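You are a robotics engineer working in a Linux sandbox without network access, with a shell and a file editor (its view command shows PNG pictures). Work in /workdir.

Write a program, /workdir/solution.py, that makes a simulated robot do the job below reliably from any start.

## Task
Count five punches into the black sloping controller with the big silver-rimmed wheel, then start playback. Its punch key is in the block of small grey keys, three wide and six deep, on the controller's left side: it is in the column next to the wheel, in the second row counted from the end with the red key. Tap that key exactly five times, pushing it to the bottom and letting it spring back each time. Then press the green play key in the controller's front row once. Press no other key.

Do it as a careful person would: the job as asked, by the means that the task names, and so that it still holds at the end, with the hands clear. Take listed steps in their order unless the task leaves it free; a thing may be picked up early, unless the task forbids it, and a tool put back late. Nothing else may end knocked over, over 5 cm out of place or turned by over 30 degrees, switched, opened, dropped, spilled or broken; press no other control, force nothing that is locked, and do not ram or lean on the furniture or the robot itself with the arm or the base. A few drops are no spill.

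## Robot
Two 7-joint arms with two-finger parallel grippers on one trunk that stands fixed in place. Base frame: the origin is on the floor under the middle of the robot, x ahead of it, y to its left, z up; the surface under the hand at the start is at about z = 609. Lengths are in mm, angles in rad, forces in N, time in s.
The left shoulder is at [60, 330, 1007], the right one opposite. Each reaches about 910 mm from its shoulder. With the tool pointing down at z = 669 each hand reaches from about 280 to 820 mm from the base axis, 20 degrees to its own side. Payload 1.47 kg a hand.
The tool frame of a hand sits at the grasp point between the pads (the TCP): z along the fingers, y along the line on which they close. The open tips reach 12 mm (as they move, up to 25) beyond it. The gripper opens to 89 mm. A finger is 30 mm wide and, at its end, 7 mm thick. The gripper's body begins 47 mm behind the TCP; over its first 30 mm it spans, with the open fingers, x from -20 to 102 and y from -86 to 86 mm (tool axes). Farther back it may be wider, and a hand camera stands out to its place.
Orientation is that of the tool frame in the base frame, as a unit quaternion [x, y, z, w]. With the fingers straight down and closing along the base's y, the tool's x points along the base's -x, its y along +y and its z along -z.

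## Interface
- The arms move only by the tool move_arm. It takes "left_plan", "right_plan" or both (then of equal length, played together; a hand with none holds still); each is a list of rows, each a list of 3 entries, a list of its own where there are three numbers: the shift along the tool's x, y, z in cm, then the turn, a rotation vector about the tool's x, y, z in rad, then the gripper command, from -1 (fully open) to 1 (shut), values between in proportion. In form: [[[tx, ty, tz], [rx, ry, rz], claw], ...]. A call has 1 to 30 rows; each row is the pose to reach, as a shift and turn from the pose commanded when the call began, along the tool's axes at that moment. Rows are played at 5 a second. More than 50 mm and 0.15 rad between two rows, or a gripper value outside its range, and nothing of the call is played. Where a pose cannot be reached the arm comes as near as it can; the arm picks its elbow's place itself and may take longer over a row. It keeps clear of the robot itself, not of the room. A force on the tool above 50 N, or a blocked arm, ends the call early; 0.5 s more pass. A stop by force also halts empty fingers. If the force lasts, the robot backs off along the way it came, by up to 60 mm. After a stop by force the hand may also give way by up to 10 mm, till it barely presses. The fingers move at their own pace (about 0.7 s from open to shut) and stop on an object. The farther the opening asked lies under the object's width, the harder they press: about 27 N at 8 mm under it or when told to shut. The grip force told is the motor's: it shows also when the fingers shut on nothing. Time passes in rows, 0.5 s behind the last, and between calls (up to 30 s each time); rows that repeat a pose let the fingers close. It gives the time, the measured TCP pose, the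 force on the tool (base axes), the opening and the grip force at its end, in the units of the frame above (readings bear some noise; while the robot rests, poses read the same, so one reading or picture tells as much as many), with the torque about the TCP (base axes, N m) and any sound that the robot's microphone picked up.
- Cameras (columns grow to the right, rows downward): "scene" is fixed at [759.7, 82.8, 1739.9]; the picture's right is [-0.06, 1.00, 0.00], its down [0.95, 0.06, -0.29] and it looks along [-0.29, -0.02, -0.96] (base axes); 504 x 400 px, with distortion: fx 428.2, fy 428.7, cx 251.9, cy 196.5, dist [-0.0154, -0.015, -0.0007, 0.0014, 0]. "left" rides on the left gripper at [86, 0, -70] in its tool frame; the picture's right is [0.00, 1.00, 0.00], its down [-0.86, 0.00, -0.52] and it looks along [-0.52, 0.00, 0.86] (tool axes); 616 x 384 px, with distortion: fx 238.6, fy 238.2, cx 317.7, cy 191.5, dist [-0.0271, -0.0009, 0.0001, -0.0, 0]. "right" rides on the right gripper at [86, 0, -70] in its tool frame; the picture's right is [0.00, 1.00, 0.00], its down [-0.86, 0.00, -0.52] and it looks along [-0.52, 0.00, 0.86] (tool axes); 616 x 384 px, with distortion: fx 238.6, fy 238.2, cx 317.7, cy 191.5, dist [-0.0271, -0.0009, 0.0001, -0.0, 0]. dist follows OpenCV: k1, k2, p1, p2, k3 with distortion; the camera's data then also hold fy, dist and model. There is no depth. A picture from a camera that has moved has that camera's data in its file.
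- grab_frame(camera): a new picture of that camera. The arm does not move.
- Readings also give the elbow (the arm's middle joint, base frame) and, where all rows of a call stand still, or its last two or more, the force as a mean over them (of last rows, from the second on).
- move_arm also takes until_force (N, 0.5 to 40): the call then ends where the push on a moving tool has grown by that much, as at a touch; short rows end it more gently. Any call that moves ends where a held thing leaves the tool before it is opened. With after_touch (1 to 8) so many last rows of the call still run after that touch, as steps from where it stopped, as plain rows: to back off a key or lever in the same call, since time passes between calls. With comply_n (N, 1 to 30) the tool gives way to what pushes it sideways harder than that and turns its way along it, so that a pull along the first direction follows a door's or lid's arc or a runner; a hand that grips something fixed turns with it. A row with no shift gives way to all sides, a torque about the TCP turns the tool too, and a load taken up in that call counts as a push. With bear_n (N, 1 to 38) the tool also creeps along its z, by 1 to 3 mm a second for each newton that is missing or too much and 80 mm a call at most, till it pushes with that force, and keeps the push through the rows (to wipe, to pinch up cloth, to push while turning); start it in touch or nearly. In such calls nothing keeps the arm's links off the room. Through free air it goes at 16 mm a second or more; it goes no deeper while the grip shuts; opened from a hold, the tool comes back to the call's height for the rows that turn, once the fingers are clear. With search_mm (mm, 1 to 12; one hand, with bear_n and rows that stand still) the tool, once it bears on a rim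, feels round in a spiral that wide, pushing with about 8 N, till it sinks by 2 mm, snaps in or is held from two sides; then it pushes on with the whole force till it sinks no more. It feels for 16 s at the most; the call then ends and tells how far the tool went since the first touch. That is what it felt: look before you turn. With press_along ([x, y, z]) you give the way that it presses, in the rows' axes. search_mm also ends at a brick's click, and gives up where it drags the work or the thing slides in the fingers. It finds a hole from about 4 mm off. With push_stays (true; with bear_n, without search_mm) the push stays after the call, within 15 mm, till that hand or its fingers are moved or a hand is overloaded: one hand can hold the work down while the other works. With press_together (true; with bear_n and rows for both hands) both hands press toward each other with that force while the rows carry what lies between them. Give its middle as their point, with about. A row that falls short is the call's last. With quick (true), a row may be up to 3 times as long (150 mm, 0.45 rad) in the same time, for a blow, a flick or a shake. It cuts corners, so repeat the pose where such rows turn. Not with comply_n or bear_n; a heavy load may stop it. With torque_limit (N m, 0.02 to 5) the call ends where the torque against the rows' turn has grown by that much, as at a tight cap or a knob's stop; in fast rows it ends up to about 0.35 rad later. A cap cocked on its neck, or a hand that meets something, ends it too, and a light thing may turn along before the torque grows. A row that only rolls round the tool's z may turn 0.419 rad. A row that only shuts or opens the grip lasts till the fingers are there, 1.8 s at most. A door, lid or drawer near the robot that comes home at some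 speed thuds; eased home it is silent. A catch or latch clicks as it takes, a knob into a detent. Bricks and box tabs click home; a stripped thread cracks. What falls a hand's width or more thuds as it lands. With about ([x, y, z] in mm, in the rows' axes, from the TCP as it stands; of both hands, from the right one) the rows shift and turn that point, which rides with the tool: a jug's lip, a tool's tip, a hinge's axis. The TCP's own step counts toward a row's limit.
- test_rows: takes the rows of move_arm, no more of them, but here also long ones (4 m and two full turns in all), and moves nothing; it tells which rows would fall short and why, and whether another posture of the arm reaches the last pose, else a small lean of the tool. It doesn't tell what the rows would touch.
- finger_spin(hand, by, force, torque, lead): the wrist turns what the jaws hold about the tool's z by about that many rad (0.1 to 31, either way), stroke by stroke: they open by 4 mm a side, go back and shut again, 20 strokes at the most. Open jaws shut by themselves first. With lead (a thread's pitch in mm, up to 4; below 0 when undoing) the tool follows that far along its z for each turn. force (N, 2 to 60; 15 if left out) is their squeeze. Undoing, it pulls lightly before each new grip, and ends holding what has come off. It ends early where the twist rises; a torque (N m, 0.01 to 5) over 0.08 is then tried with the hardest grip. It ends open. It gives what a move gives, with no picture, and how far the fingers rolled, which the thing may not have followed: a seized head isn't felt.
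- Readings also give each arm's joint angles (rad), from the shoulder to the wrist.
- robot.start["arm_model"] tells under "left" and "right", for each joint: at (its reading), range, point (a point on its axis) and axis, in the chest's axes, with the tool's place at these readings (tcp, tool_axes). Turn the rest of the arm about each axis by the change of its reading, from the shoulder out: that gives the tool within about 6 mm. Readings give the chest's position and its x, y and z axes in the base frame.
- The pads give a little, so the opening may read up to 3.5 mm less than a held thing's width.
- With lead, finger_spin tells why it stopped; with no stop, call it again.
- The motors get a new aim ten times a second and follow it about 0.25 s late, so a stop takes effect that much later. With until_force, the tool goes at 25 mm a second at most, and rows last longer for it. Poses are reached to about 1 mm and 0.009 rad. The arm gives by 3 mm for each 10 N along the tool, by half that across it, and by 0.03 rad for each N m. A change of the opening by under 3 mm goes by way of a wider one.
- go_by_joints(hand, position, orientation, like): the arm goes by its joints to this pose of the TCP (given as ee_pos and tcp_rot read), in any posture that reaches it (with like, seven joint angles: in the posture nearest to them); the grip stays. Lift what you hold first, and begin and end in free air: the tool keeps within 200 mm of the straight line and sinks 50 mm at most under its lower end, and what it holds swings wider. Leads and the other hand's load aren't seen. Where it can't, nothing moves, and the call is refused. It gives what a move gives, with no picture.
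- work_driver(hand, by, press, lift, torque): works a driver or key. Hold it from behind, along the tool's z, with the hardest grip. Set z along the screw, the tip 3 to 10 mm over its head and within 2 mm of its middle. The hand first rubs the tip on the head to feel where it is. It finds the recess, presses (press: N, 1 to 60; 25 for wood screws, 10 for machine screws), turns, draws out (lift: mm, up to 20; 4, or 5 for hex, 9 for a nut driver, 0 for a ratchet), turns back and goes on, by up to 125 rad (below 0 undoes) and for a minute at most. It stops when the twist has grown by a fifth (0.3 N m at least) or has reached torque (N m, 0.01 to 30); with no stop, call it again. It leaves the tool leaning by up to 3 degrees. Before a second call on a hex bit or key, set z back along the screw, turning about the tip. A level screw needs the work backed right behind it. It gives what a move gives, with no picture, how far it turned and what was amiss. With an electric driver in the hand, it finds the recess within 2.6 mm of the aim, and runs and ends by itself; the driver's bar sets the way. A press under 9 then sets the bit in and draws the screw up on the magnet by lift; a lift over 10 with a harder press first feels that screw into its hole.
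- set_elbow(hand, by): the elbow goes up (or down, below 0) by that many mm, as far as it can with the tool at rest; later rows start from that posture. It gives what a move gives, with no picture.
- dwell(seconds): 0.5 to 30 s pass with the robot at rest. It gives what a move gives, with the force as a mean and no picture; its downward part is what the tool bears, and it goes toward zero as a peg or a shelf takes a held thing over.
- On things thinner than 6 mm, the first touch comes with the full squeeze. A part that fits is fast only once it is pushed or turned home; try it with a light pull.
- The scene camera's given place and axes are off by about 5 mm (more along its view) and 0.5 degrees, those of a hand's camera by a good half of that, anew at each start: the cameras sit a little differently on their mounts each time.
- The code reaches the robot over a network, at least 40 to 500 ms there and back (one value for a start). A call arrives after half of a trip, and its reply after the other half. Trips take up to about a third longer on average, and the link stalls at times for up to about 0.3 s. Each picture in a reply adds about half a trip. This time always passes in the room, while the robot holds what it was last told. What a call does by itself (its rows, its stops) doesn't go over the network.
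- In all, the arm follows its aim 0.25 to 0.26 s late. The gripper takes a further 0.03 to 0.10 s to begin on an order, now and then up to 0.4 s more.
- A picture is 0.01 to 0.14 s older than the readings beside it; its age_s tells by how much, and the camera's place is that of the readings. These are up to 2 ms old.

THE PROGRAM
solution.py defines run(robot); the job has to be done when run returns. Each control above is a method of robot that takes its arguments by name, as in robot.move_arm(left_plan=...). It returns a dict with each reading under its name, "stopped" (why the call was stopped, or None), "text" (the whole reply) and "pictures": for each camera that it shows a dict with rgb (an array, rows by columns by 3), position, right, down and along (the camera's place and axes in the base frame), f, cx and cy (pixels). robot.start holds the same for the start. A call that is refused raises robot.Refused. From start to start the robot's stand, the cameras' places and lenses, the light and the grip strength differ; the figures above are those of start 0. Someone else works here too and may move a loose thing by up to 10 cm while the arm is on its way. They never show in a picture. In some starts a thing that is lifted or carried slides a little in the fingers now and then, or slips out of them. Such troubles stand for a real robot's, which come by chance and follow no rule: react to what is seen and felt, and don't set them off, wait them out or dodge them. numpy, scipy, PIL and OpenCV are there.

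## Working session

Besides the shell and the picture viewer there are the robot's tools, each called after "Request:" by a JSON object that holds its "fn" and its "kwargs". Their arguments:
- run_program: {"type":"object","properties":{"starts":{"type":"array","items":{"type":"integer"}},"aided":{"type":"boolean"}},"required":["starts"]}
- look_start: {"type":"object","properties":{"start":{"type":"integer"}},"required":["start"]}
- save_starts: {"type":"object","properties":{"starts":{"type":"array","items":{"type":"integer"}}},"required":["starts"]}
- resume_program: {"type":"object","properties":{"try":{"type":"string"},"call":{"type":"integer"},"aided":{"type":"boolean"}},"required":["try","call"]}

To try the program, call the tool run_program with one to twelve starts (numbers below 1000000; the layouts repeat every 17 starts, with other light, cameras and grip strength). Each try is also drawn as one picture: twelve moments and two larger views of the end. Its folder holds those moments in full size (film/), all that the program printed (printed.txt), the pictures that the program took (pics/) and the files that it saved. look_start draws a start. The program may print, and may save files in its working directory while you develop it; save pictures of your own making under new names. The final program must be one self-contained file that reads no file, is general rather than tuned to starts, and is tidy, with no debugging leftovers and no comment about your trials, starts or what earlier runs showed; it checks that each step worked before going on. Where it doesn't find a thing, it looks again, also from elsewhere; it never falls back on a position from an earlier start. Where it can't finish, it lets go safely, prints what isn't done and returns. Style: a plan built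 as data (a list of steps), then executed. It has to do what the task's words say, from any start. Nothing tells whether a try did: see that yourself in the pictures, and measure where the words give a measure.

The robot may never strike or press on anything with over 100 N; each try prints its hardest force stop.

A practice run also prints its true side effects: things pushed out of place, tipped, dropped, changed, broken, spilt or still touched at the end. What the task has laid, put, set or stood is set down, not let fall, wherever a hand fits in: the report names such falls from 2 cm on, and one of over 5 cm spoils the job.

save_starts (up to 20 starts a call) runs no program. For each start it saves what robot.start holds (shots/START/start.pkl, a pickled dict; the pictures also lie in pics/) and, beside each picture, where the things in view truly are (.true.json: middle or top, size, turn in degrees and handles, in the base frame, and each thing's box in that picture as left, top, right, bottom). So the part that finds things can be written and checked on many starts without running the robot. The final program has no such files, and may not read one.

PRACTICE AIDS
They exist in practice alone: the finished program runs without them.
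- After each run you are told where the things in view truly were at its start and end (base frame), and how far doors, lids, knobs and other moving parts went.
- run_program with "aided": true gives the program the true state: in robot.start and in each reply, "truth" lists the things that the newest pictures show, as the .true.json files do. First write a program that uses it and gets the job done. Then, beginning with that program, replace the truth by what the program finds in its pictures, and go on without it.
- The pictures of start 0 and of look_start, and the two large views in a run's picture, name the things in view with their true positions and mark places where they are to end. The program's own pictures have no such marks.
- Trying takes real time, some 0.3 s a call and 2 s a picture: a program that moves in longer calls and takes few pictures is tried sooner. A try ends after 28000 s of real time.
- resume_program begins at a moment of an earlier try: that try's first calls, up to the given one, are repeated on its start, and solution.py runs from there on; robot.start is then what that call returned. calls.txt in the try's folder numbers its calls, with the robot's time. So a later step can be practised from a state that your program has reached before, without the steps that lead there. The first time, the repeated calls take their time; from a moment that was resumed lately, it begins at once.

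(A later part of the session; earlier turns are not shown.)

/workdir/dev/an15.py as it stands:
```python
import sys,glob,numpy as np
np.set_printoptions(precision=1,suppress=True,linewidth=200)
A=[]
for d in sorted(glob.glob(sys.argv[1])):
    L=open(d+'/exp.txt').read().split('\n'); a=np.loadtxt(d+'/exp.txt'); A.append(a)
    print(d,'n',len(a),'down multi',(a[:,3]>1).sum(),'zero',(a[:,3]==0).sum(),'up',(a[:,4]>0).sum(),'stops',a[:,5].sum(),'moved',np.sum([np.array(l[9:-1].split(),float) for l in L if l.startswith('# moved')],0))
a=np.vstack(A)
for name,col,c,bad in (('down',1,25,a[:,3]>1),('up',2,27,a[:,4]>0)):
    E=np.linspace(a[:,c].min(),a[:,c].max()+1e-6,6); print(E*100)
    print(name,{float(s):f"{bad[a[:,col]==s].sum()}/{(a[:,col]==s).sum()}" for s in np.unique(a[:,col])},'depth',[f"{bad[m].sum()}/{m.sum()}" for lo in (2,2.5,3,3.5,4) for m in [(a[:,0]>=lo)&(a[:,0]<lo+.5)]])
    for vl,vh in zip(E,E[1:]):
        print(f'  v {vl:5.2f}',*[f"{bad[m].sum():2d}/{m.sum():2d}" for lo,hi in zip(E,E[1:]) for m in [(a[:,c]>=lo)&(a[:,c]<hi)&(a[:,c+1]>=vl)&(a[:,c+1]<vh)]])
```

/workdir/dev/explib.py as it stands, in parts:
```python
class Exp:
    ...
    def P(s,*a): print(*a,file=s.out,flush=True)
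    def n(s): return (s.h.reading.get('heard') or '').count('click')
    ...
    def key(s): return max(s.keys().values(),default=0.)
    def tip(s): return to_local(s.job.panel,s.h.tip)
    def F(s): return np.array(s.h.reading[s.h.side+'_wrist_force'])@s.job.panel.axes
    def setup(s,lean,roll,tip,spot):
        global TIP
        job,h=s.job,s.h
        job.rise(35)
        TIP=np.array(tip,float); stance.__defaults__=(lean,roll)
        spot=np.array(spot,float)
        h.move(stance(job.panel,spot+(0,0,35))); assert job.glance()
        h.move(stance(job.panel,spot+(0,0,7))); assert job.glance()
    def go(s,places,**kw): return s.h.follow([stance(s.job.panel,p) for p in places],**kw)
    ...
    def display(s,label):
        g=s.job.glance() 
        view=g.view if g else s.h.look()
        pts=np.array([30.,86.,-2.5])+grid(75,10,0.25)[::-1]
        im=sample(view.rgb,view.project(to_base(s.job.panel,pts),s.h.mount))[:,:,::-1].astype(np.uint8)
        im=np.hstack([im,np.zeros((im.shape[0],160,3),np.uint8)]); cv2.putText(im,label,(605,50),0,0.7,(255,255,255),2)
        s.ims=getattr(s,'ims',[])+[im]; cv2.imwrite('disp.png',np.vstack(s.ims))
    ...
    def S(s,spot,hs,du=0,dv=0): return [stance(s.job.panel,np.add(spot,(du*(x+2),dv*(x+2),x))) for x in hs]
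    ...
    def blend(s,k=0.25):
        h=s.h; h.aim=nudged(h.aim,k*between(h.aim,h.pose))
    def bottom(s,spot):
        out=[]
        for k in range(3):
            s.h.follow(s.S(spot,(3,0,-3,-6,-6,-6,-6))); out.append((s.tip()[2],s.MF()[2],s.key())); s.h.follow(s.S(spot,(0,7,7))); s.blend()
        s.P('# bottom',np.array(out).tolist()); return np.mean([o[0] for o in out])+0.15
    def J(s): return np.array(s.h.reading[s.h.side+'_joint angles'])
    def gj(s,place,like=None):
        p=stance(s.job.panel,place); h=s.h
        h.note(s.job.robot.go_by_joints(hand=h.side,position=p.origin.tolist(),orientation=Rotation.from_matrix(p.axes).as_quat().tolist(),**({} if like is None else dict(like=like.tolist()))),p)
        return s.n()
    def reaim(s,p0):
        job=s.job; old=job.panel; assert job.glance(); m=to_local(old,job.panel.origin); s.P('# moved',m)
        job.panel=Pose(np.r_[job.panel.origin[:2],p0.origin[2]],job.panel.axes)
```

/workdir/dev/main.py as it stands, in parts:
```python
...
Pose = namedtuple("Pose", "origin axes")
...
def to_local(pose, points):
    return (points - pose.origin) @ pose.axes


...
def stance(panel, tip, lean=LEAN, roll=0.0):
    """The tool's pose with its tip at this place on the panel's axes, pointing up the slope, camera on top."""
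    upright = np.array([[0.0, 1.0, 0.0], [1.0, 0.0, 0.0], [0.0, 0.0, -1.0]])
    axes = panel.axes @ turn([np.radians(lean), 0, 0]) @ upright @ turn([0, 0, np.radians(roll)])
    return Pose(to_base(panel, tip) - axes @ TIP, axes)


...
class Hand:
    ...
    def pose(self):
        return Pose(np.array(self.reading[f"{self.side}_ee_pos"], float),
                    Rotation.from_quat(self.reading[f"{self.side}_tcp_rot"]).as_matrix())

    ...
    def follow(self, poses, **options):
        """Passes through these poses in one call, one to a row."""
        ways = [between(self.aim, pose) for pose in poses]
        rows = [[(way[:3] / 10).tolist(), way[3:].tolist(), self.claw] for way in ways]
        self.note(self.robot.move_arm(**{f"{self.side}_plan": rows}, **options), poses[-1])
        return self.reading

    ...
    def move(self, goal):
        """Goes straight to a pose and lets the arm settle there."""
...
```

```bash
cd /workdir; cat > dev/exp17.py <<'EOF'

def run(robot):
    e=Exp(robot); z=np.zeros(3); h=e.h; job=e.job; spot=np.array([0,64.,0])
    e.rng=np.random.default_rng(int(abs(job.panel.origin[1])*1000))
    e.setup(35.,-35.,(-15,-7,25),z)
    for k in range(4): h.follow(e.S(z,(10,7,7))); e.blend(0.4)
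    b=e.bottom(z); p0=job.panel
    h.move(stance(job.panel,(0,0,12))); e.display('0'); job.panel=p0
    total=clicks=0
    for k in range(12):
        h.move(stance(job.panel,spot+(0,0,12)))
        for i in range(3): e.gj(spot+(0,0,b+12),e.J())
        for i in range(25):
            dz=e.rng.uniform(-0.7,0.7); top=4.7; depth=3.3; lift=12.
            sd=np.array([-0.07,-0.1]); su=np.array([0.27,0.25])
            e.gj(spot+(*(-sd*(top-0.5)),b+top+dz),e.J()); q0=e.J(); t0=e.tip()-spot
            low=spot+np.array((*(sd*(depth+0.5)),b-depth+dz))
            nd=e.gj(low,e.J()); t=e.tip()-spot; f=e.F(); st=bool(h.reading['stopped']); key=e.key(); q1=e.J()
            nu=e.gj(low+(lift+depth)*np.r_[su,1],e.J()); st+=bool(h.reading['stopped'])
            e.P(f'{depth-dz:.2f} {top} {lift} {nd} {nu} {int(st)}',*np.round(t-(0,0,b),2),*np.round(f,1),*np.round(t0-(0,0,b),2),*np.round(e.tip()-spot-(0,0,b),2),*np.round((q1-q0)*1000).astype(int),*sd.round(3),*su.round(3))
            total+=1; clicks+=nd+nu
        h.move(stance(job.panel,(0,0,12))); old=job.panel
        e.display(f'{total} {clicks}'); e.P('# moved',to_local(old,job.panel.origin))
        job.panel=Pose(np.r_[job.panel.origin[:2],p0.origin[2]],job.panel.axes)
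EOF
cat dev/main.py dev/explib.py dev/exp17.py > solution.py
```

```text
(no output)
```

Request:
{"fn": "run_program", "kwargs": {"starts": [0,1,2], "aided": true}}

```text
start 0: the program crashed; ended at 797 s after 684 calls; force stops 0; side effects: ctl marker was pressed out of turn; ctl marker is still touched; picture: runs/027_start0/film.png
truly, at the start (base frame, mm): play key middle [781.0, -9.0, 847.0], slid to -0.0 (shut 0.0, open 2.0); space key middle [670.0, -230.0, 789.0], slid to -0.0 (shut 0.0, open 2.0); alt key middle [671.0, -159.0, 789.0], slid to -0.0 (shut 0.0, open 2.0); meta key middle [671.0, -133.0, 789.0], slid to -0.0 (shut 0.0, open 2.0); alt key middle [669.0, -300.0, 789.0], slid to -0.0 (shut 0.0, open 2.0); letter b key middle [690.0, -221.0, 791.0], slid to -0.0 (shut 0.0, open 2.0); letter v key middle [690.0, -203.0, 791.0], slid to -0.0 (shut 0.0, open 2.0); letter n key middle [690.0, -240.0, 791.0], slid to -0.0 (shut 0.0, open 2.0); letter c key middle [690.0, -184.0, 791.0], slid to -0.0 (shut 0.0, open 2.0); letter m key middle [689.0, -259.0, 791.0], slid to -0.0 (shut 0.0, open 2.0); ctrl key middle [671.0, -107.0, 789.0], slid to -0.0 (shut 0.0, open 2.0); menu key middle [669.0, -326.0, 789.0], slid to -0.0 (shut 0.0, open 2.0); letter x key middle [690.0, -165.0, 791.0], slid to -0.0 (shut 0.0, open 2.0); comma key middle [689.0, -278.0, 791.0], slid to -0.0 (shut 0.0, open 2.0); letter z key middle [691.0, -146.0, 791.0], slid to -0.0 (shut 0.0, open 2.0); full stop key middle [689.0, -297.0, 791.0], slid to -0.0 (shut 0.0, open 2.0)
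truly, at the end (base frame, mm): punch key middle [840.0, 31.0, 861.0], slid to -0.0 (shut 0.0, open 2.0); marker key middle [900.0, 41.0, 881.0], slid to 1.5 (shut 0.0, open 2.0); undo key middle [897.0, 56.0, 882.0], slid to -0.0 (shut 0.0, open 2.0); bars key middle [884.0, 38.0, 877.0], slid to -0.0 (shut 0.0, open 2.0); click key middle [882.0, 54.0, 877.0], slid to -0.0 (shut 0.0, open 2.0); track back key middle [904.0, 20.0, 883.0], slid to -0.0 (shut 0.0, open 2.0); bank back key middle [892.0, 18.0, 879.0], slid to -0.0 (shut 0.0, open 2.0); save key middle [894.0, 72.0, 882.0], slid to -0.0 (shut 0.0, open 2.0); solo key middle [869.0, 36.0, 872.0], slid to -0.0 (shut 0.0, open 2.0); loop key middle [880.0, 70.0, 877.0], slid to -0.0 (shut 0.0, open 2.0); controller mute key middle [867.0, 52.0, 872.0], slid to -0.0 (shut 0.0, open 2.0); track on key middle [907.0, 5.0, 883.0], slid to -0.0 (shut 0.0, open 2.0); bank on key middle [895.0, 3.0, 879.0], slid to -0.0 (shut 0.0, open 2.0); arm key middle [865.0, 68.0, 872.0], slid to -0.0 (shut 0.0, open 2.0); write key middle [852.0, 49.0, 867.0], slid to -0.0 (shut 0.0, open 2.0); read key middle [850.0, 65.0, 867.0], slid to -0.0 (shut 0.0, open 2.0)
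truly, parts that move: play key slides from 0 (shut) to 2 (open) mm: -0 at the start, -0 to -0 on the way, -0 at the end; space key slides from 0 (shut) to 2 (open) mm: -0 at the start, -0 to -0 on the way, -0 at the end; alt key slides from 0 (shut) to 2 (open) mm: -0 at the start, -0 to -0 on the way, -0 at the end; meta key slides from 0 (shut) to 2 (open) mm: -0 at the start, -0 to -0 on the way, -0 at the end; letter b key slides from 0 (shut) to 2 (open) mm: -0 at the start, -0 to -0 on the way, -0 at the end; letter v key slides from 0 (shut) to 2 (open) mm: -0 at the start, -0 to -0 on the way, -0 at the end; letter n key slides from 0 (shut) to 2 (open) mm: -0 at the start, -0 to -0 on the way, -0 at the end; letter c key slides from 0 (shut) to 2 (open) mm: -0 at the start, -0 to -0 on the way, -0 at the end
Traceback (most recent call last):
  File "solution.py", line 627, in run
    nu=e.gj(low+(lift+depth)*np.r_[su,1],e.J()); st+=bool(h.reading['stopped'])
  File "solution.py", line 604, in gj
    h.note(s.job.robot.go_by_joints(hand=h.side,position=p.origin.tolist(),orientation=Rotation.from_matrix(p.axes).as_quat().tolist(),**({} if like is None else dict(like=like.tolist()))),p)
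           ~~~~~~~~~~~~~~~~~~~~~~~~^^^^^^^^^^^^^^^^^^^^^^^^^^^^^^^^^^^^^^^^^^^^^^^^^^^^^^^^^^^^^^^^^^^^^^^^^^^^^^^^^^^^^^^^^^^^^^^^^^^^^^^^^^^^^^^^^^^^^^^^^^^^^^^^^^^^^^^^^^^^^^^^^^^^^^^^^
Refused: it found no way there; nothing moved

start 1: the program ran to its end; ended at 859 s after 1001 calls; force stops 0; side effects: ctl marker was pressed out of turn; picture: runs/027_start1/film.png
truly, at the start (base frame, mm): play key middle [731.0, -9.0, 847.0], slid to -0.0 (shut 0.0, open 2.0); alt key middle [621.0, -159.0, 789.0], slid to -0.0 (shut 0.0, open 2.0); meta key middle [621.0, -133.0, 789.0], slid to -0.0 (shut 0.0, open 2.0); ctrl key middle [621.0, -107.0, 789.0], slid to -0.0 (shut 0.0, open 2.0); space key middle [620.0, -230.0, 789.0], slid to -0.0 (shut 0.0, open 2.0); letter x key middle [640.0, -165.0, 791.0], slid to -0.0 (shut 0.0, open 2.0); letter z key middle [641.0, -146.0, 791.0], slid to -0.0 (shut 0.0, open 2.0); letter c key middle [640.0, -184.0, 791.0], slid to -0.0 (shut 0.0, open 2.0); shift key middle [641.0, -115.0, 791.0], slid to -0.0 (shut 0.0, open 2.0); letter v key middle [640.0, -203.0, 791.0], slid to -0.0 (shut 0.0, open 2.0); letter b key middle [640.0, -221.0, 791.0], slid to -0.0 (shut 0.0, open 2.0); letter s key middle [659.0, -156.0, 793.0], slid to -0.0 (shut 0.0, open 2.0); letter n key middle [640.0, -240.0, 791.0], slid to -0.0 (shut 0.0, open 2.0); letter d key middle [658.0, -175.0, 793.0], slid to -0.0 (shut 0.0, open 2.0); letter a key middle [659.0, -137.0, 793.0], slid to -0.0 (shut 0.0, open 2.0); letter f key middle [658.0, -193.0, 793.0], slid to -0.0 (shut 0.0, open 2.0)
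truly, at the end (base frame, mm): punch key middle [804.0, 32.0, 861.0], slid to -0.0 (shut 0.0, open 2.0); play key middle [766.0, 5.0, 847.0], slid to -0.0 (shut 0.0, open 2.0); controller shift key middle [789.0, 31.0, 856.0], slid to -0.0 (shut 0.0, open 2.0); nudge key middle [803.0, 48.0, 861.0], slid to -0.0 (shut 0.0, open 2.0); replace key middle [788.0, 47.0, 856.0], slid to -0.0 (shut 0.0, open 2.0); write key middle [818.0, 49.0, 867.0], slid to -0.0 (shut 0.0, open 2.0); trim key middle [802.0, 64.0, 861.0], slid to -0.0 (shut 0.0, open 2.0); drop key middle [787.0, 63.0, 856.0], slid to -0.0 (shut 0.0, open 2.0); read key middle [817.0, 65.0, 867.0], slid to -0.0 (shut 0.0, open 2.0); solo key middle [834.0, 35.0, 872.0], slid to -0.0 (shut 0.0, open 2.0); stop key middle [764.0, 30.0, 847.0], slid to -0.0 (shut 0.0, open 2.0); controller mute key middle [833.0, 51.0, 872.0], slid to -0.0 (shut 0.0, open 2.0); record key middle [762.0, 56.0, 847.0], slid to -0.0 (shut 0.0, open 2.0); arm key middle [832.0, 67.0, 872.0], slid to -0.0 (shut 0.0, open 2.0); bars key middle [850.0, 36.0, 877.0], slid to -0.0 (shut 0.0, open 2.0); jog wheel middle [818.0, -18.0, 870.0], turned to -0.0 degrees (shut 0.0, open 360.0)
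truly, parts that move: play key slides from 0 (shut) to 2 (open) mm: -0 at the start, -0 to -0 on the way, -0 at the end; alt key slides from 0 (shut) to 2 (open) mm: -0 at the start, -0 to -0 on the way, -0 at the end; meta key slides from 0 (shut) to 2 (open) mm: -0 at the start, -0 to -0 on the way, -0 at the end; ctrl key slides from 0 (shut) to 2 (open) mm: -0 at the start, -0 to -0 on the way, -0 at the end; space key slides from 0 (shut) to 2 (open) mm: -0 at the start, -0 to -0 on the way, -0 at the end; letter x key slides from 0 (shut) to 2 (open) mm: -0 at the start, -0 to -0 on the way, -0 at the end; letter z key slides from 0 (shut) to 2 (open) mm: -0 at the start, -0 to -0 on the way, -0 at the end; letter c key slides from 0 (shut) to 2 (open) mm: -0 at the start, -0 to -0 on the way, -0 at the end

start 2: the program ran to its end; ended at 890 s after 1001 calls; force stops 0; side effects: ctl marker was pressed out of turn; picture: runs/027_start2/film.png
truly, at the start (base frame, mm): punch key middle [763.0, -24.0, 861.0], slid to -0.0 (shut 0.0, open 2.0); play key middle [731.0, -59.0, 847.0], slid to -0.0 (shut 0.0, open 2.0); trackpad middle [635.0, 149.0, 784.0], turned -87.0 degrees; c two piano key middle [488.0, 103.0, 670.0], turned to -0.0 degrees (shut 0.0, open 3.0); c sharp two piano key middle [523.0, 91.0, 678.0], turned to -0.0 degrees (shut 0.0, open 3.0); synth power switch middle [613.0, 160.0, 702.0], turned to 14.0 degrees (shut -14.0, open 14.0); d two piano key middle [487.0, 78.0, 670.0], turned to -0.0 degrees (shut 0.0, open 3.0); d sharp two piano key middle [523.0, 64.0, 678.0], turned to -0.0 degrees (shut 0.0, open 3.0); e two piano key middle [488.0, 52.0, 670.0], turned to -0.0 degrees (shut 0.0, open 3.0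); record key middle [717.0, -10.0, 847.0], slid to -0.0 (shut 0.0, open 2.0); f two piano key middle [487.0, 33.0, 670.0], turned to -0.0 degrees (shut 0.0, open 3.0); drop key middle [740.0, 2.0, 856.0], slid to -0.0 (shut 0.0, open 2.0); f sharp two piano key middle [523.0, 22.0, 678.0], turned to -0.0 degrees (shut 0.0, open 3.0); pitch wheel middle [616.0, 101.0, 685.0], turned to 0.0 degrees (shut -35.0, open 35.0); trim key middle [755.0, 6.0, 861.0], slid to -0.0 (shut 0.0, open 2.0); g two piano key middle [486.0, 8.0, 670.0], turned to -0.0 degrees (shut 0.0, open 3.0)
truly, at the end (base frame, mm): punch key middle [798.0, -18.0, 861.0], slid to -0.0 (shut 0.0, open 2.0); play key middle [761.0, -47.0, 847.0], slid to -0.0 (shut 0.0, open 2.0); controller shift key middle [783.0, -20.0, 856.0], slid to -0.0 (shut 0.0, open 2.0); nudge key middle [796.0, -2.0, 861.0], slid to -0.0 (shut 0.0, open 2.0); replace key middle [781.0, -4.0, 856.0], slid to -0.0 (shut 0.0, open 2.0); touch key middle [813.0, -16.0, 867.0], slid to -0.0 (shut 0.0, open 2.0); write key middle [811.0, 0.0, 867.0], slid to -0.0 (shut 0.0, open 2.0); trim key middle [794.0, 14.0, 861.0], slid to -0.0 (shut 0.0, open 2.0); drop key middle [779.0, 12.0, 856.0], slid to -0.0 (shut 0.0, open 2.0); read key middle [809.0, 16.0, 867.0], slid to -0.0 (shut 0.0, open 2.0); solo key middle [828.0, -14.0, 872.0], slid to -0.0 (shut 0.0, open 2.0); stop key middle [758.0, -21.0, 847.0], slid to -0.0 (shut 0.0, open 2.0); controller mute key middle [826.0, 2.0, 872.0], slid to -0.0 (shut 0.0, open 2.0); record key middle [754.0, 4.0, 847.0], slid to -0.0 (shut 0.0, open 2.0); arm key middle [824.0, 18.0, 872.0], slid to -0.0 (shut 0.0, open 2.0); jog wheel middle [813.0, -67.0, 870.0], turned to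 -0.0 degrees (shut 0.0, open 360.0)
truly, parts that move: punch key slides from 0 (shut) to 2 (open) mm: -0 at the start, -0 to 1.5 on the way, -0 at the end; play key slides from 0 (shut) to 2 (open) mm: -0 at the start, -0 to -0 on the way, -0 at the end; c two piano key turns from 0 (shut) to 3 (open) degrees: -0 at the start, -0 to -0 on the way, -0 at the end; c sharp two piano key turns from 0 (shut) to 3 (open) degrees: -0 at the start, -0 to -0 on the way, -0 at the end; synth power switch turns from -14 (shut) to 14 (open) degrees: 14 at the start, 14 to 14 on the way, 14 at the end; d two piano key turns from 0 (shut) to 3 (open) degrees: -0 at the start, -0 to -0 on the way, -0 at the end; d sharp two piano key turns from 0 (shut) to 3 (open) degrees: -0 at the start, -0 to -0 on the way, -0 at the end; e two piano key turns from 0 (shut) to 3 (open) degrees: -0 at the start, -0 to -0 on the way, -0 at the end
```

```bash
cd /workdir; python dev/an15.py 'runs/027_*' | head -3; python - <<'EOF'
import cv2,glob,numpy as np
ims=[cv2.imread(d+'/disp.png') for d in sorted(glob.glob('runs/027_*'))]
H=max(i.shape[0] for i in ims)
ims=[np.vstack([np.hstack([i[:,:330],i[:,600:]]),np.zeros((H-i.shape[0],i.shape[1]-270,3),np.uint8)]) for i in ims]
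cv2.imwrite('dev/disp27.png',cv2.resize(np.hstack(ims),None,fx=0.75,fy=0.75,interpolation=cv2.INTER_AREA))
EOF
```

```text
runs/027_start0 n 200 down multi 11 zero 0 up 1 stops 0.0 moved [-0.4 25.7 -6.4]
runs/027_start1 n 300 down multi 0 zero 0 up 0 stops 0.0 moved [  1.1  38.8 -13.8]
runs/027_start2 n 300 down multi 1 zero 0 up 0 stops 0.0 moved [  0.5  33.  -12.2]
```

View /workdir/dev/disp27.png

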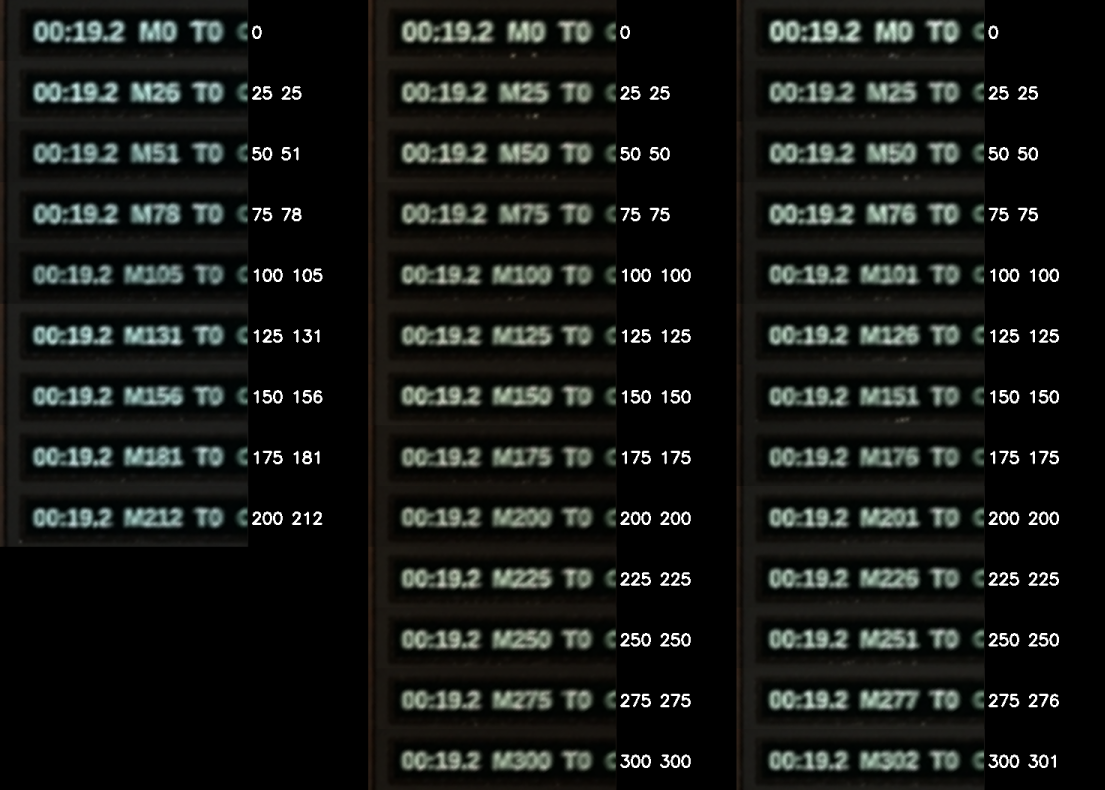

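```bash
cd /workdir; python - <<'EOF'
import numpy as np,glob
np.set_printoptions(precision=1,suppress=True,linewidth=200)
for d in sorted(glob.glob('runs/027_*')):
    a=np.loadtxt(d+'/exp.txt'); dq=a[:,18:25]
    print(d,'dq mean',dq.mean(0),'sd',dq.std(0),'bot',a[:,6:9].mean(0),a[:,6:9].std(0),'F',a[:,9:12].mean(0),'from',a[:,12:15].mean(0),a[:,12:15].std(0))
    for i in np.flatnonzero((a[:,3]>1)|(a[:,4]>0)): print('  ',i,a[i,:5],'bot',a[i,6:9],'F',a[i,9:12],'from',a[i,12:15],dq[i].astype(int))
a=np.loadtxt('runs/027_start0/exp.txt')
for k in range(0,200,25): print(k,a[k:k+25,18:25].mean(0),a[k:k+25,18:25].std(0),a[k:k+25,6:9].mean(0))
for r in ('025','026'):
  for s in range(3):
    a=np.loadtxt(f'runs/{r}_start{s}/exp.txt'); rr=np.linalg.norm(a[:,25:27]-(-.07,-.1),axis=1); m=(rr<0.2)&(a[:,1]<6.5)
    print(r,s,(a[m,3]>1).sum(),m.sum(),[l for l in open(f'runs/{r}_start{s}/exp.txt') if l.startswith('# q')])
EOF
tail -3 runs/027_start0/calls.txt | cut -c1-400
```

```text
runs/027_start0 dq mean [ -5.8  14.4  -1.  -12.6   0.8  -4.1   5.1] sd [10.1 14.2  3.  31.9  2.7 14.7  2.1] bot [ 0.6  0.2 -0.2] [0.4 0.4 0.4] F [-0.6 -0.7  3.7] from [0.4 0.5 5. ] [0.4 0.3 0.7]
   47 [ 2.9  4.7 12.   2.   0. ] bot [1.  0.1 0.1] F [ 0.8 -0.5  3.4] from [0.9 0.3 5.7] [-4 13 -2 -8  0 -7  7]
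   57 [ 3.7  4.7 12.   2.   0. ] bot [0.2 0.5 0.3] F [-2.7 -1.9  5.3] from [0.6 0.2 4.8] [ -9  16  -1 -17   0  -2   3]
   66 [ 2.9  4.7 12.   2.   0. ] bot [ 1.  -0.2  0. ] F [-0.9 -0.6  4.4] from [0.4 0.2 5. ] [ -7  16  -2 -15   0  -4   6]
   84 [ 3.   4.7 12.   2.   0. ] bot [ 0.6 -0.1  0. ] F [-0.  -0.8  2.8] from [0.6 0.4 5.9] [ -7  16   0 -14   2  -4   4]
   94 [ 3.6  4.7 12.   2.   0. ] bot [ 1.   0.3 -0.5] F [2.4 1.1 2.8] from [-0.1  0.5  5.3] [ -7  17   0 -17   2  -3   5]
   111 [ 2.8  4.7 12.   2.   0. ] bot [ 1.1  0.2 -0.3] F [1.  1.  1.9] from [1.  1.  6.8] [ -7  20   0 -17   1  -5   7]
   175 [ 2.7  4.7 12.   2.   0. ] bot [1.6 0.2 0.5] F [0.2 0.1 2.4] from [0.8 0.6 5.9] [-19  36   2 -61   5  17   0]
   178 [ 4.   4.7 12.   2.   0. ] bot [1.4 1.1 0.4] F [0.5 1.1 3.9] from [1.2 0.7 5.3] [ 35 -52  -9 129 -11 -70  15]
   182 [ 3.1  4.7 12.   2.   0. ] bot [0.6 1.2 0.1] F [-0.7  1.   3. ] from [0.5 0.1 4.9] [ 23 -28  -7  81  -5 -45  11]
   185 [ 3.6  4.7 12.   2.   0. ] bot [ 2.1  0.1 -0.2] F [ 1.1 -0.6  3.3] from [0.4 1.  6.1] [ 60 -65 -35 174  28 -91   4]
   192 [ 3.6  4.7 12.   2.   0. ] bot [ 0.5  0.5 -0.8] F [-1.  -1.5  4. ] from [ 0.6 -0.1  3.8] [-24  38   2 -68   2  21   2]
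   197 [ 3.2  4.7 12.   1.   1. ] bot [-0.1  0.4 -0.5] F [-0.1  0.5  3.3] from [0.7 0.8 5.3] [-16  27   0 -42   2   8   6]
runs/027_start1 dq mean [-5.2 12.   0.9 -5.3  2.  -8.6  4.9] sd [1.9 1.9 1.2 3.9 0.8 2.2 1.3] bot [ 0.2  0.3 -0.4] [0.4 0.3 0.4] F [-0.4 -0.4  3.4] from [0.5 0.4 4.9] [0.3 0.3 0.5]
runs/027_start2 dq mean [-4.8 11.6  0.3 -6.1  0.7 -7.5  6. ] sd [1.9 2.1 1.4 4.3 1.  2.4 1.1] bot [ 0.4  0.1 -0.4] [0.4 0.3 0.3] F [-0.4 -0.1  3.3] from [0.4 0.5 4.8] [0.4 0.3 0.5]
   270 [ 2.6  4.7 12.   2.   0. ] bot [ 0.8 -0.  -0.7] F [0.1 0.5 1. ] from [1.  0.4 5.8] [-7 15 -2 -9  0 -7  7]
0 [-4.8 11.7 -0.8 -7.3  0.3 -6.1  5.8] [1.7 1.8 0.9 4.  0.9 2.9 1.2] [0.4 0.1 0.1]
25 [ -4.9  13.   -1.  -10.5   0.5  -4.8   5.4] [2.2 2.1 1.4 5.2 0.8 2.2 1.3] [0.7 0.1 0.2]
50 [ -6.3  14.   -0.6 -12.4   0.6  -3.8   5. ] [1.8 2.3 1.4 4.  0.9 2.3 1.4] [0.5 0.3 0.1]
75 [ -5.7  14.7  -0.7 -12.6   0.8  -4.    5.5] [2.1 2.5 1.3 6.2 1.  2.9 1.1] [ 0.6  0.2 -0.2]
100 [ -7.2  17.   -0.4 -17.1   1.3  -2.3   4.5] [2.6 3.2 1.  7.  1.2 3.1 1.6] [ 0.4  0.1 -0.4]
125 [ -8.   17.5  -0.8 -18.3   0.8  -2.    4.7] [3.2 4.1 1.2 8.2 0.9 4.2 1.5] [ 0.5  0.2 -0.3]
150 [ -9.2  20.4  -0.5 -25.8   1.6   2.3   3.7] [ 3.7  4.7  0.8 10.7  1.5  5.1  2. ] [ 0.4  0.2 -0.4]
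175 [ -0.5   6.8  -2.9   3.6   0.6 -12.1   6.2] [27.  37.8  7.6 85.3  7.  39.1  3.9] [ 0.9  0.4 -0.3]
025 0 0 70 ['# q [0.99, 1.1, -0.84, 1.25, -0.1, 0.38, 1.72]\n', '# q [0.86, 1.18, -0.79, 1.08, 0.06, 0.33, 1.48]\n']
025 1 1 62 ['# q [1.2, 1.03, -0.96, 1.52, -0.04, 0.29, 1.73]\n', '# q [1.03, 1.09, -0.87, 1.37, 0.23, 0.19, 1.34]\n']
025 2 0 77 ['# q [1.32, 1.34, -1.25, 1.32, 0.64, 0.5, 1.39]\n', '# q [1.11, 1.22, -1.0, 1.22, 0.35, 0.34, 1.4]\n']
026 0 0 63 ['# q [1.0, 1.1, -0.86, 1.24, -0.07, 0.38, 1.7]\n', '# q [0.97, 1.13, -0.86, 1.21, 0.01, 0.35, 1.61]\n']
026 1 2 75 ['# q [1.2, 1.03, -0.97, 1.52, -0.03, 0.29, 1.72]\n', '# q [1.19, 1.09, -1.0, 1.49, 0.23, 0.24, 1.48]\n']
026 2 0 69 ['# q [1.32, 1.35, -1.25, 1.31, 0.65, 0.5, 1.38]\n', '# q [1.16, 1.15, -0.97, 1.31, 0.15, 0.36, 1.58]\n']
681 793.8 s go_by_joints
682 794.9 s go_by_joints
683 796.1 s go_by_joints
```

```bash
cd /workdir; cat >> dev/explib.py <<'EOF'
    def shift(s,*ds,**kw):
        """rows = shifts on the panel's axes from the commanded pose, no turn"""
        h=s.h; R=h.pose.axes.T@s.job.panel.axes
        h.reading=s.job.robot.move_arm(**{h.side+'_plan':[[(R@np.asarray(d,float)/10).tolist(),[0,0,0],h.claw] for d in ds]},**kw); h.aim=h.pose
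        return s.n()
EOF
cat > dev/exp18.py <<'EOF'

def run(robot):
    e=Exp(robot); z=np.zeros(3); h=e.h; job=e.job
    e.rng=np.random.default_rng(int(abs(job.panel.origin[1])*1000))
    e.setup(35.,-35.,(-15,-7,25),z)
    for k in range(4): h.follow(e.S(z,(10,7,7))); e.blend(0.4)
    b=e.bottom(z); p0=job.panel
    e.P('# q',e.J().round(2).tolist())
    for k in range(30):
        for i in range(8):
            top=e.rng.choice([3.7,5.5,8.]); depth=e.rng.uniform(2.5,4.5); lift=e.rng.choice([15.,25.,35.])
            sd=e.rng.uniform(-0.35,0.15,2); su=e.rng.uniform(0.05,0.45,2)
            ready=np.array((*(-sd*(top-0.5)),b+top))
            h.aim=h.pose; e.go([ready+(0,0,3)]*2); h.aim=h.pose; e.go([ready]); q0=e.J(); t0=e.tip()
            way=(t0[2]-b+depth)*np.r_[sd,-1]
            nd=e.shift(way); t=e.tip(); f=e.F(); st=bool(h.reading['stopped']); q1=e.J()
            nu=e.shift((lift+depth)*np.r_[su,1]); st+=bool(h.reading['stopped'])
            e.P(f'{depth:.2f} {top} {lift} {nd} {nu} {int(st)}',*np.round(t-(0,0,b),2),*np.round(f,1),*np.round(t0-(0,0,b),2),*np.round(e.tip()-(0,0,b),2),*np.round((q1-q0)*1000).astype(int),*sd.round(3),*su.round(3))
        h.aim=h.pose; e.go([(0,0,b+9)]*2); e.reaim(p0)
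        if np.linalg.norm(job.panel.origin-p0.origin)>45: break
    e.P('# q',e.J().round(2).tolist())
EOF
cat dev/main.py dev/explib.py dev/exp18.py > solution.py
```

```text
(no output)
```

Request:
{"fn": "run_program", "kwargs": {"starts": [0,1,2], "aided": true}}

```text
start 0: the program ran to its end; ended at 891 s after 775 calls; force stops 3, the hardest at 50 N; side effects: none; picture: runs/028_start0/film.png
truly, at the start (base frame, mm): play key middle [781.0, -9.0, 847.0], slid to -0.0 (shut 0.0, open 2.0); space key middle [670.0, -230.0, 789.0], slid to -0.0 (shut 0.0, open 2.0); alt key middle [671.0, -159.0, 789.0], slid to -0.0 (shut 0.0, open 2.0); meta key middle [671.0, -133.0, 789.0], slid to -0.0 (shut 0.0, open 2.0); alt key middle [669.0, -300.0, 789.0], slid to -0.0 (shut 0.0, open 2.0); letter b key middle [690.0, -221.0, 791.0], slid to -0.0 (shut 0.0, open 2.0); letter v key middle [690.0, -203.0, 791.0], slid to -0.0 (shut 0.0, open 2.0); letter n key middle [690.0, -240.0, 791.0], slid to -0.0 (shut 0.0, open 2.0); letter c key middle [690.0, -184.0, 791.0], slid to -0.0 (shut 0.0, open 2.0); letter m key middle [689.0, -259.0, 791.0], slid to -0.0 (shut 0.0, open 2.0); ctrl key middle [671.0, -107.0, 789.0], slid to -0.0 (shut 0.0, open 2.0); menu key middle [669.0, -326.0, 789.0], slid to -0.0 (shut 0.0, open 2.0); letter x key middle [690.0, -165.0, 791.0], slid to -0.0 (shut 0.0, open 2.0); comma key middle [689.0, -278.0, 791.0], slid to -0.0 (shut 0.0, open 2.0); letter z key middle [691.0, -146.0, 791.0], slid to -0.0 (shut 0.0, open 2.0); full stop key middle [689.0, -297.0, 791.0], slid to -0.0 (shut 0.0, open 2.0)
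truly, at the end (base frame, mm): play key middle [824.0, -1.0, 847.0], slid to -0.0 (shut 0.0, open 2.0); nudge key middle [860.0, 43.0, 861.0], slid to -0.0 (shut 0.0, open 2.0); replace key middle [845.0, 41.0, 856.0], slid to -0.0 (shut 0.0, open 2.0); write key middle [875.0, 44.0, 867.0], slid to -0.0 (shut 0.0, open 2.0); trim key middle [858.0, 58.0, 861.0], slid to -0.0 (shut 0.0, open 2.0); drop key middle [843.0, 57.0, 856.0], slid to -0.0 (shut 0.0, open 2.0); read key middle [873.0, 60.0, 867.0], slid to -0.0 (shut 0.0, open 2.0); solo key middle [892.0, 30.0, 872.0], slid to -0.0 (shut 0.0, open 2.0); controller mute key middle [890.0, 46.0, 872.0], slid to -0.0 (shut 0.0, open 2.0); stop key middle [821.0, 24.0, 847.0], slid to -0.0 (shut 0.0, open 2.0); record key middle [818.0, 49.0, 847.0], slid to -0.0 (shut 0.0, open 2.0); arm key middle [888.0, 61.0, 872.0], slid to -0.0 (shut 0.0, open 2.0); bars key middle [907.0, 31.0, 877.0], slid to -0.0 (shut 0.0, open 2.0); click key middle [905.0, 47.0, 877.0], slid to -0.0 (shut 0.0, open 2.0); jog wheel middle [875.0, -23.0, 870.0], turned to -0.0 degrees (shut 0.0, open 360.0); loop key middle [903.0, 63.0, 877.0], slid to -0.0 (shut 0.0, open 2.0)
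truly, parts that move: play key slides from 0 (shut) to 2 (open) mm: -0 at the start, -0 to -0 on the way, -0 at the end; space key slides from 0 (shut) to 2 (open) mm: -0 at the start, -0 to -0 on the way, -0 at the end; alt key slides from 0 (shut) to 2 (open) mm: -0 at the start, -0 to -0 on the way, -0 at the end; meta key slides from 0 (shut) to 2 (open) mm: -0 at the start, -0 to -0 on the way, -0 at the end; letter b key slides from 0 (shut) to 2 (open) mm: -0 at the start, -0 to -0 on the way, -0 at the end; letter v key slides from 0 (shut) to 2 (open) mm: -0 at the start, -0 to -0 on the way, -0 at the end; letter n key slides from 0 (shut) to 2 (open) mm: -0 at the start, -0 to -0 on the way, -0 at the end; letter c key slides from 0 (shut) to 2 (open) mm: -0 at the start, -0 to -0 on the way, -0 at the end

start 1: the program ran to its end; ended at 806 s after 843 calls; force stops 1, the hardest at 50 N; side effects: none; picture: runs/028_start1/film.png
truly, at the start (base frame, mm): play key middle [731.0, -9.0, 847.0], slid to -0.0 (shut 0.0, open 2.0); alt key middle [621.0, -159.0, 789.0], slid to -0.0 (shut 0.0, open 2.0); meta key middle [621.0, -133.0, 789.0], slid to -0.0 (shut 0.0, open 2.0); ctrl key middle [621.0, -107.0, 789.0], slid to -0.0 (shut 0.0, open 2.0); space key middle [620.0, -230.0, 789.0], slid to -0.0 (shut 0.0, open 2.0); letter x key middle [640.0, -165.0, 791.0], slid to -0.0 (shut 0.0, open 2.0); letter z key middle [641.0, -146.0, 791.0], slid to -0.0 (shut 0.0, open 2.0); letter c key middle [640.0, -184.0, 791.0], slid to -0.0 (shut 0.0, open 2.0); shift key middle [641.0, -115.0, 791.0], slid to -0.0 (shut 0.0, open 2.0); letter v key middle [640.0, -203.0, 791.0], slid to -0.0 (shut 0.0, open 2.0); letter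 b key middle [640.0, -221.0, 791.0], slid to -0.0 (shut 0.0, open 2.0); letter s key middle [659.0, -156.0, 793.0], slid to -0.0 (shut 0.0, open 2.0); letter n key middle [640.0, -240.0, 791.0], slid to -0.0 (shut 0.0, open 2.0); letter d key middle [658.0, -175.0, 793.0], slid to -0.0 (shut 0.0, open 2.0); letter a key middle [659.0, -137.0, 793.0], slid to -0.0 (shut 0.0, open 2.0); letter f key middle [658.0, -193.0, 793.0], slid to -0.0 (shut 0.0, open 2.0)
truly, at the end (base frame, mm): play key middle [773.0, -4.0, 847.0], slid to -0.0 (shut 0.0, open 2.0); nudge key middle [809.0, 40.0, 861.0], slid to -0.0 (shut 0.0, open 2.0); replace key middle [794.0, 38.0, 856.0], slid to -0.0 (shut 0.0, open 2.0); write key middle [824.0, 41.0, 867.0], slid to -0.0 (shut 0.0, open 2.0); trim key middle [808.0, 56.0, 861.0], slid to -0.0 (shut 0.0, open 2.0); drop key middle [793.0, 54.0, 856.0], slid to -0.0 (shut 0.0, open 2.0); read key middle [823.0, 57.0, 867.0], slid to -0.0 (shut 0.0, open 2.0); solo key middle [841.0, 27.0, 872.0], slid to -0.0 (shut 0.0, open 2.0); controller mute key middle [840.0, 43.0, 872.0], slid to -0.0 (shut 0.0, open 2.0); stop key middle [771.0, 21.0, 847.0], slid to -0.0 (shut 0.0, open 2.0); arm key middle [838.0, 59.0, 872.0], slid to -0.0 (shut 0.0, open 2.0); record key middle [768.0, 47.0, 847.0], slid to -0.0 (shut 0.0, open 2.0); bars key middle [856.0, 28.0, 877.0], slid to -0.0 (shut 0.0, open 2.0); click key middle [855.0, 44.0, 877.0], slid to -0.0 (shut 0.0, open 2.0); jog wheel middle [825.0, -26.0, 870.0], turned to -0.0 degrees (shut 0.0, open 360.0); loop key middle [853.0, 60.0, 877.0], slid to -0.0 (shut 0.0, open 2.0)
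truly, parts that move: play key slides from 0 (shut) to 2 (open) mm: -0 at the start, -0 to -0 on the way, -0 at the end; alt key slides from 0 (shut) to 2 (open) mm: -0 at the start, -0 to -0 on the way, -0 at the end; meta key slides from 0 (shut) to 2 (open) mm: -0 at the start, -0 to -0 on the way, -0 at the end; ctrl key slides from 0 (shut) to 2 (open) mm: -0 at the start, -0 to -0 on the way, -0 at the end; space key slides from 0 (shut) to 2 (open) mm: -0 at the start, -0 to -0 on the way, -0 at the end; letter x key slides from 0 (shut) to 2 (open) mm: -0 at the start, -0 to -0 on the way, -0 at the end; letter z key slides from 0 (shut) to 2 (open) mm: -0 at the start, -0 to -0 on the way, -0 at the end; letter c key slides from 0 (shut) to 2 (open) mm: -0 at the start, -0 to -0 on the way, -0 at the end

start 2: the program ran to its end; ended at 699 s after 741 calls; force stops 0; side effects: none; picture: runs/028_start2/film.png
truly, at the start (base frame, mm): punch key middle [763.0, -24.0, 861.0], slid to -0.0 (shut 0.0, open 2.0); play key middle [731.0, -59.0, 847.0], slid to -0.0 (shut 0.0, open 2.0); trackpad middle [635.0, 149.0, 784.0], turned -87.0 degrees; c two piano key middle [488.0, 103.0, 670.0], turned to -0.0 degrees (shut 0.0, open 3.0); c sharp two piano key middle [523.0, 91.0, 678.0], turned to -0.0 degrees (shut 0.0, open 3.0); synth power switch middle [613.0, 160.0, 702.0], turned to 14.0 degrees (shut -14.0, open 14.0); d two piano key middle [487.0, 78.0, 670.0], turned to -0.0 degrees (shut 0.0, open 3.0); d sharp two piano key middle [523.0, 64.0, 678.0], turned to -0.0 degrees (shut 0.0, open 3.0); e two piano key middle [488.0, 52.0, 670.0], turned to -0.0 degrees (shut 0.0, open 3.0); record key middle [717.0, -10.0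, 847.0], slid to -0.0 (shut 0.0, open 2.0); f two piano key middle [487.0, 33.0, 670.0], turned to -0.0 degrees (shut 0.0, open 3.0); drop key middle [740.0, 2.0, 856.0], slid to -0.0 (shut 0.0, open 2.0); f sharp two piano key middle [523.0, 22.0, 678.0], turned to -0.0 degrees (shut 0.0, open 3.0); pitch wheel middle [616.0, 101.0, 685.0], turned to 0.0 degrees (shut -35.0, open 35.0); trim key middle [755.0, 6.0, 861.0], slid to -0.0 (shut 0.0, open 2.0); g two piano key middle [486.0, 8.0, 670.0], turned to -0.0 degrees (shut 0.0, open 3.0)
truly, at the end (base frame, mm): controller shift key middle [795.0, -21.0, 856.0], slid to -0.0 (shut 0.0, open 2.0); nudge key middle [808.0, -3.0, 861.0], slid to -0.0 (shut 0.0, open 2.0); replace key middle [793.0, -5.0, 856.0], slid to -0.0 (shut 0.0, open 2.0); touch key middle [825.0, -18.0, 867.0], slid to -0.0 (shut 0.0, open 2.0); write key middle [823.0, -2.0, 867.0], slid to -0.0 (shut 0.0, open 2.0); trim key middle [806.0, 13.0, 861.0], slid to -0.0 (shut 0.0, open 2.0); drop key middle [791.0, 11.0, 856.0], slid to -0.0 (shut 0.0, open 2.0); read key middle [821.0, 14.0, 867.0], slid to -0.0 (shut 0.0, open 2.0); solo key middle [840.0, -16.0, 872.0], slid to -0.0 (shut 0.0, open 2.0); controller mute key middle [838.0, 0.0, 872.0], slid to -0.0 (shut 0.0, open 2.0); stop key middle [769.0, -22.0, 847.0], slid to -0.0 (shut 0.0, open 2.0); arm key middle [837.0, 16.0, 872.0], slid to -0.0 (shut 0.0, open 2.0); record key middle [767.0, 4.0, 847.0], slid to -0.0 (shut 0.0, open 2.0); bars key middle [855.0, -14.0, 877.0], slid to -0.0 (shut 0.0, open 2.0); jog wheel middle [824.0, -69.0, 870.0], turned to -0.0 degrees (shut 0.0, open 360.0); click key middle [853.0, 1.0, 877.0], slid to -0.0 (shut 0.0, open 2.0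)
truly, parts that move: punch key slides from 0 (shut) to 2 (open) mm: -0 at the start, -0 to 1.5 on the way, -0 at the end; play key slides from 0 (shut) to 2 (open) mm: -0 at the start, -0 to -0 on the way, -0 at the end; c two piano key turns from 0 (shut) to 3 (open) degrees: -0 at the start, -0 to -0 on the way, -0 at the end; c sharp two piano key turns from 0 (shut) to 3 (open) degrees: -0 at the start, -0 to -0 on the way, -0 at the end; synth power switch turns from -14 (shut) to 14 (open) degrees: 14 at the start, 14 to 14 on the way, 14 at the end; d two piano key turns from 0 (shut) to 3 (open) degrees: -0 at the start, -0 to -0 on the way, -0 at the end; d sharp two piano key turns from 0 (shut) to 3 (open) degrees: -0 at the start, -0 to -0 on the way, -0 at the end; e two piano key turns from 0 (shut) to 3 (open) degrees: -0 at the start, -0 to -0 on the way, -0 at the end
```

```bash
cd /workdir; python dev/an15.py 'runs/028_*'; head -20 runs/028_start1/exp.txt
```

```text
runs/028_start0 n 176 down multi 6 zero 0 up 0 stops 3.0 moved [  7.8  45.5 -12.8]
runs/028_start1 n 192 down multi 1 zero 0 up 0 stops 1.0 moved [ 10.9  42.3 -18.8]
runs/028_start2 n 168 down multi 6 zero 0 up 0 stops 0.0 moved [  3.3  43.  -18.8]
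[-35. -25. -15.  -5.   5.  15.]
down {3.7: '5/179', 5.5: '1/162', 8.0: '7/195'} depth ['0/0', '2/116', '4/146', '4/155', '3/118']
  v -0.35  0/25  3/22  1/20  0/23  1/19
  v -0.25  1/28  0/20  0/19  1/20  1/25
  v -0.15  1/24  0/28  2/27  1/20  1/26
  v -0.05  0/19  0/19  0/23  0/21  0/17
  v  0.05  0/19  0/16  0/17  0/18  0/21
[ 5.  13.  21.  28.9 36.9 44.9]
up {15.0: '0/159', 25.0: '0/188', 35.0: '0/189'} depth ['0/0', '0/116', '0/146', '0/155', '0/118']
  v  0.05  0/18  0/18  0/22  0/21  0/26
  v  0.13  0/26  0/20  0/27  0/26  0/18
  v  0.21  0/25  0/19  0/26  0/18  0/14
  v  0.29  0/23  0/17  0/22  0/21  0/24
  v  0.37  0/16  0/23  0/24  0/18  0/24
# bottom [[-2.4788357752761017, 6.346567534063872, 0.0], [-2.561980904497219, 5.718477266588089, 0.0], [-2.3237453736255116, 5.004025936803892, 0.0]]
# q [1.2, 1.03, -0.96, 1.52, -0.04, 0.29, 1.73]
2.66 8.0 35.0 1 0 0 -0.44 0.41 0.18 -0.3 -0.0 4.2 1.11 1.71 7.01 10.16 10.37 34.86 -2 11 2 5 4 -17 7 -0.234 -0.239 0.317 0.294
3.45 8.0 35.0 1 0 0 0.62 -0.13 -0.48 -1.5 -1.0 5.4 0.84 0.55 8.44 9.51 5.73 33.81 -10 19 3 -5 5 -13 9 -0.05 -0.078 0.235 0.153
4.10 8.0 15.0 1 0 0 -1.27 1.28 -0.41 -1.2 -1.0 3.7 0.77 0.57 8.11 -0.08 6.25 15.04 -10 17 3 -2 5 -17 7 -0.147 -0.01 0.083 0.35
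4.46 8.0 15.0 1 0 0 0.21 -0.29 -0.42 0.9 -0.9 4.6 1.32 0.36 8.29 -0.46 2.3 14.71 -7 18 3 0 6 -19 9 -0.158 -0.129 0.054 0.186
3.34 3.7 25.0 1 0 0 0.56 0.68 -0.35 -0.6 -0.8 4.8 0.99 -0.74 4.54 7.41 11.19 25.18 -10 13 5 -8 3 -9 2 -0.095 0.009 0.242 0.378
3.04 5.5 35.0 1 0 0 -0.23 0.23 -0.22 -0.4 0.1 3.5 0.66 0.73 5.72 13.86 12.92 33.12 -5 12 1 -2 4 -12 5 -0.114 -0.044 0.415 0.339
3.73 8.0 35.0 1 0 0 0.61 1.1 -0.51 -0.5 -0.6 3.4 2.08 0.14 7.82 7.37 15.83 34.26 -12 16 7 -3 3 -15 4 -0.259 0.059 0.183 0.399
2.67 8.0 25.0 1 0 0 -0.65 0.47 -0.51 -0.2 0.9 4.7 0.91 1.12 9.16 8.95 8.73 24.27 -9 20 6 -2 5 -17 7 -0.086 -0.077 0.383 0.323
# moved [ 0.2  1.3 -0.3]
3.54 5.5 35.0 1 0 0 0.1 0.02 -0.09 0.9 0.2 3.8 1.31 0.98 5.45 8.09 10.94 34.16 0 10 -2 5 2 -17 7 -0.238 -0.324 0.238 0.308
2.57 3.7 35.0 1 0 0 0.27 0.71 -0.23 -1.4 0.2 3.6 0.54 1.52 3.99 5.39 15.84 35.12 0 10 -2 2 4 -10 7 -0.157 -0.271 0.132 0.411
4.34 5.5 25.0 1 0 0 0.52 0.36 -0.24 -0.0 -0.6 5.2 0.99 2.16 4.8 5.61 11.74 24.78 1 11 0 8 4 -19 9 -0.238 -0.208 0.226 0.414
4.27 8.0 15.0 1 0 0 -0.02 1.24 -0.43 -0.7 -1.9 6.1 1.44 -0.32 8.51 2.28 3.51 14.51 -16 21 4 -10 4 -11 5 -0.104 0.067 0.17 0.153
3.18 8.0 25.0 1 0 0 -0.75 0.68 -0.17 -1.1 0.4 3.8 1.09 1.47 7.14 8.74 7.45 23.43 -3 14 1 3 5 -19 8 -0.16 -0.217 0.393 0.329
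3.61 3.7 15.0 1 0 0 -0.3 0.42 -0.21 -0.5 -2.6 4.1 0.82 -0.51 3.99 3.68 7.37 14.17 -7 8 4 -1 4 -12 2 -0.238 0.11 0.318 0.378
3.27 5.5 25.0 1 0 0 0.36 0.2 -0.07 -0.8 -0.2 3.3 0.08 0.41 5.86 4.84 2.24 24.57 -9 14 3 -7 4 -8 5 -0.024 -0.093 0.159 0.092
4.48 8.0 25.0 1 0 0 -0.69 -0.0 -0.39 -1.4 -1.2 5.6 0.61 -0.1 7.65 4.73 9.72 25.29 -11 14 7 2 3 -26 0 -0.15 -0.074 0.184 0.365
# moved [-0.1  0.8 -0.3]
```

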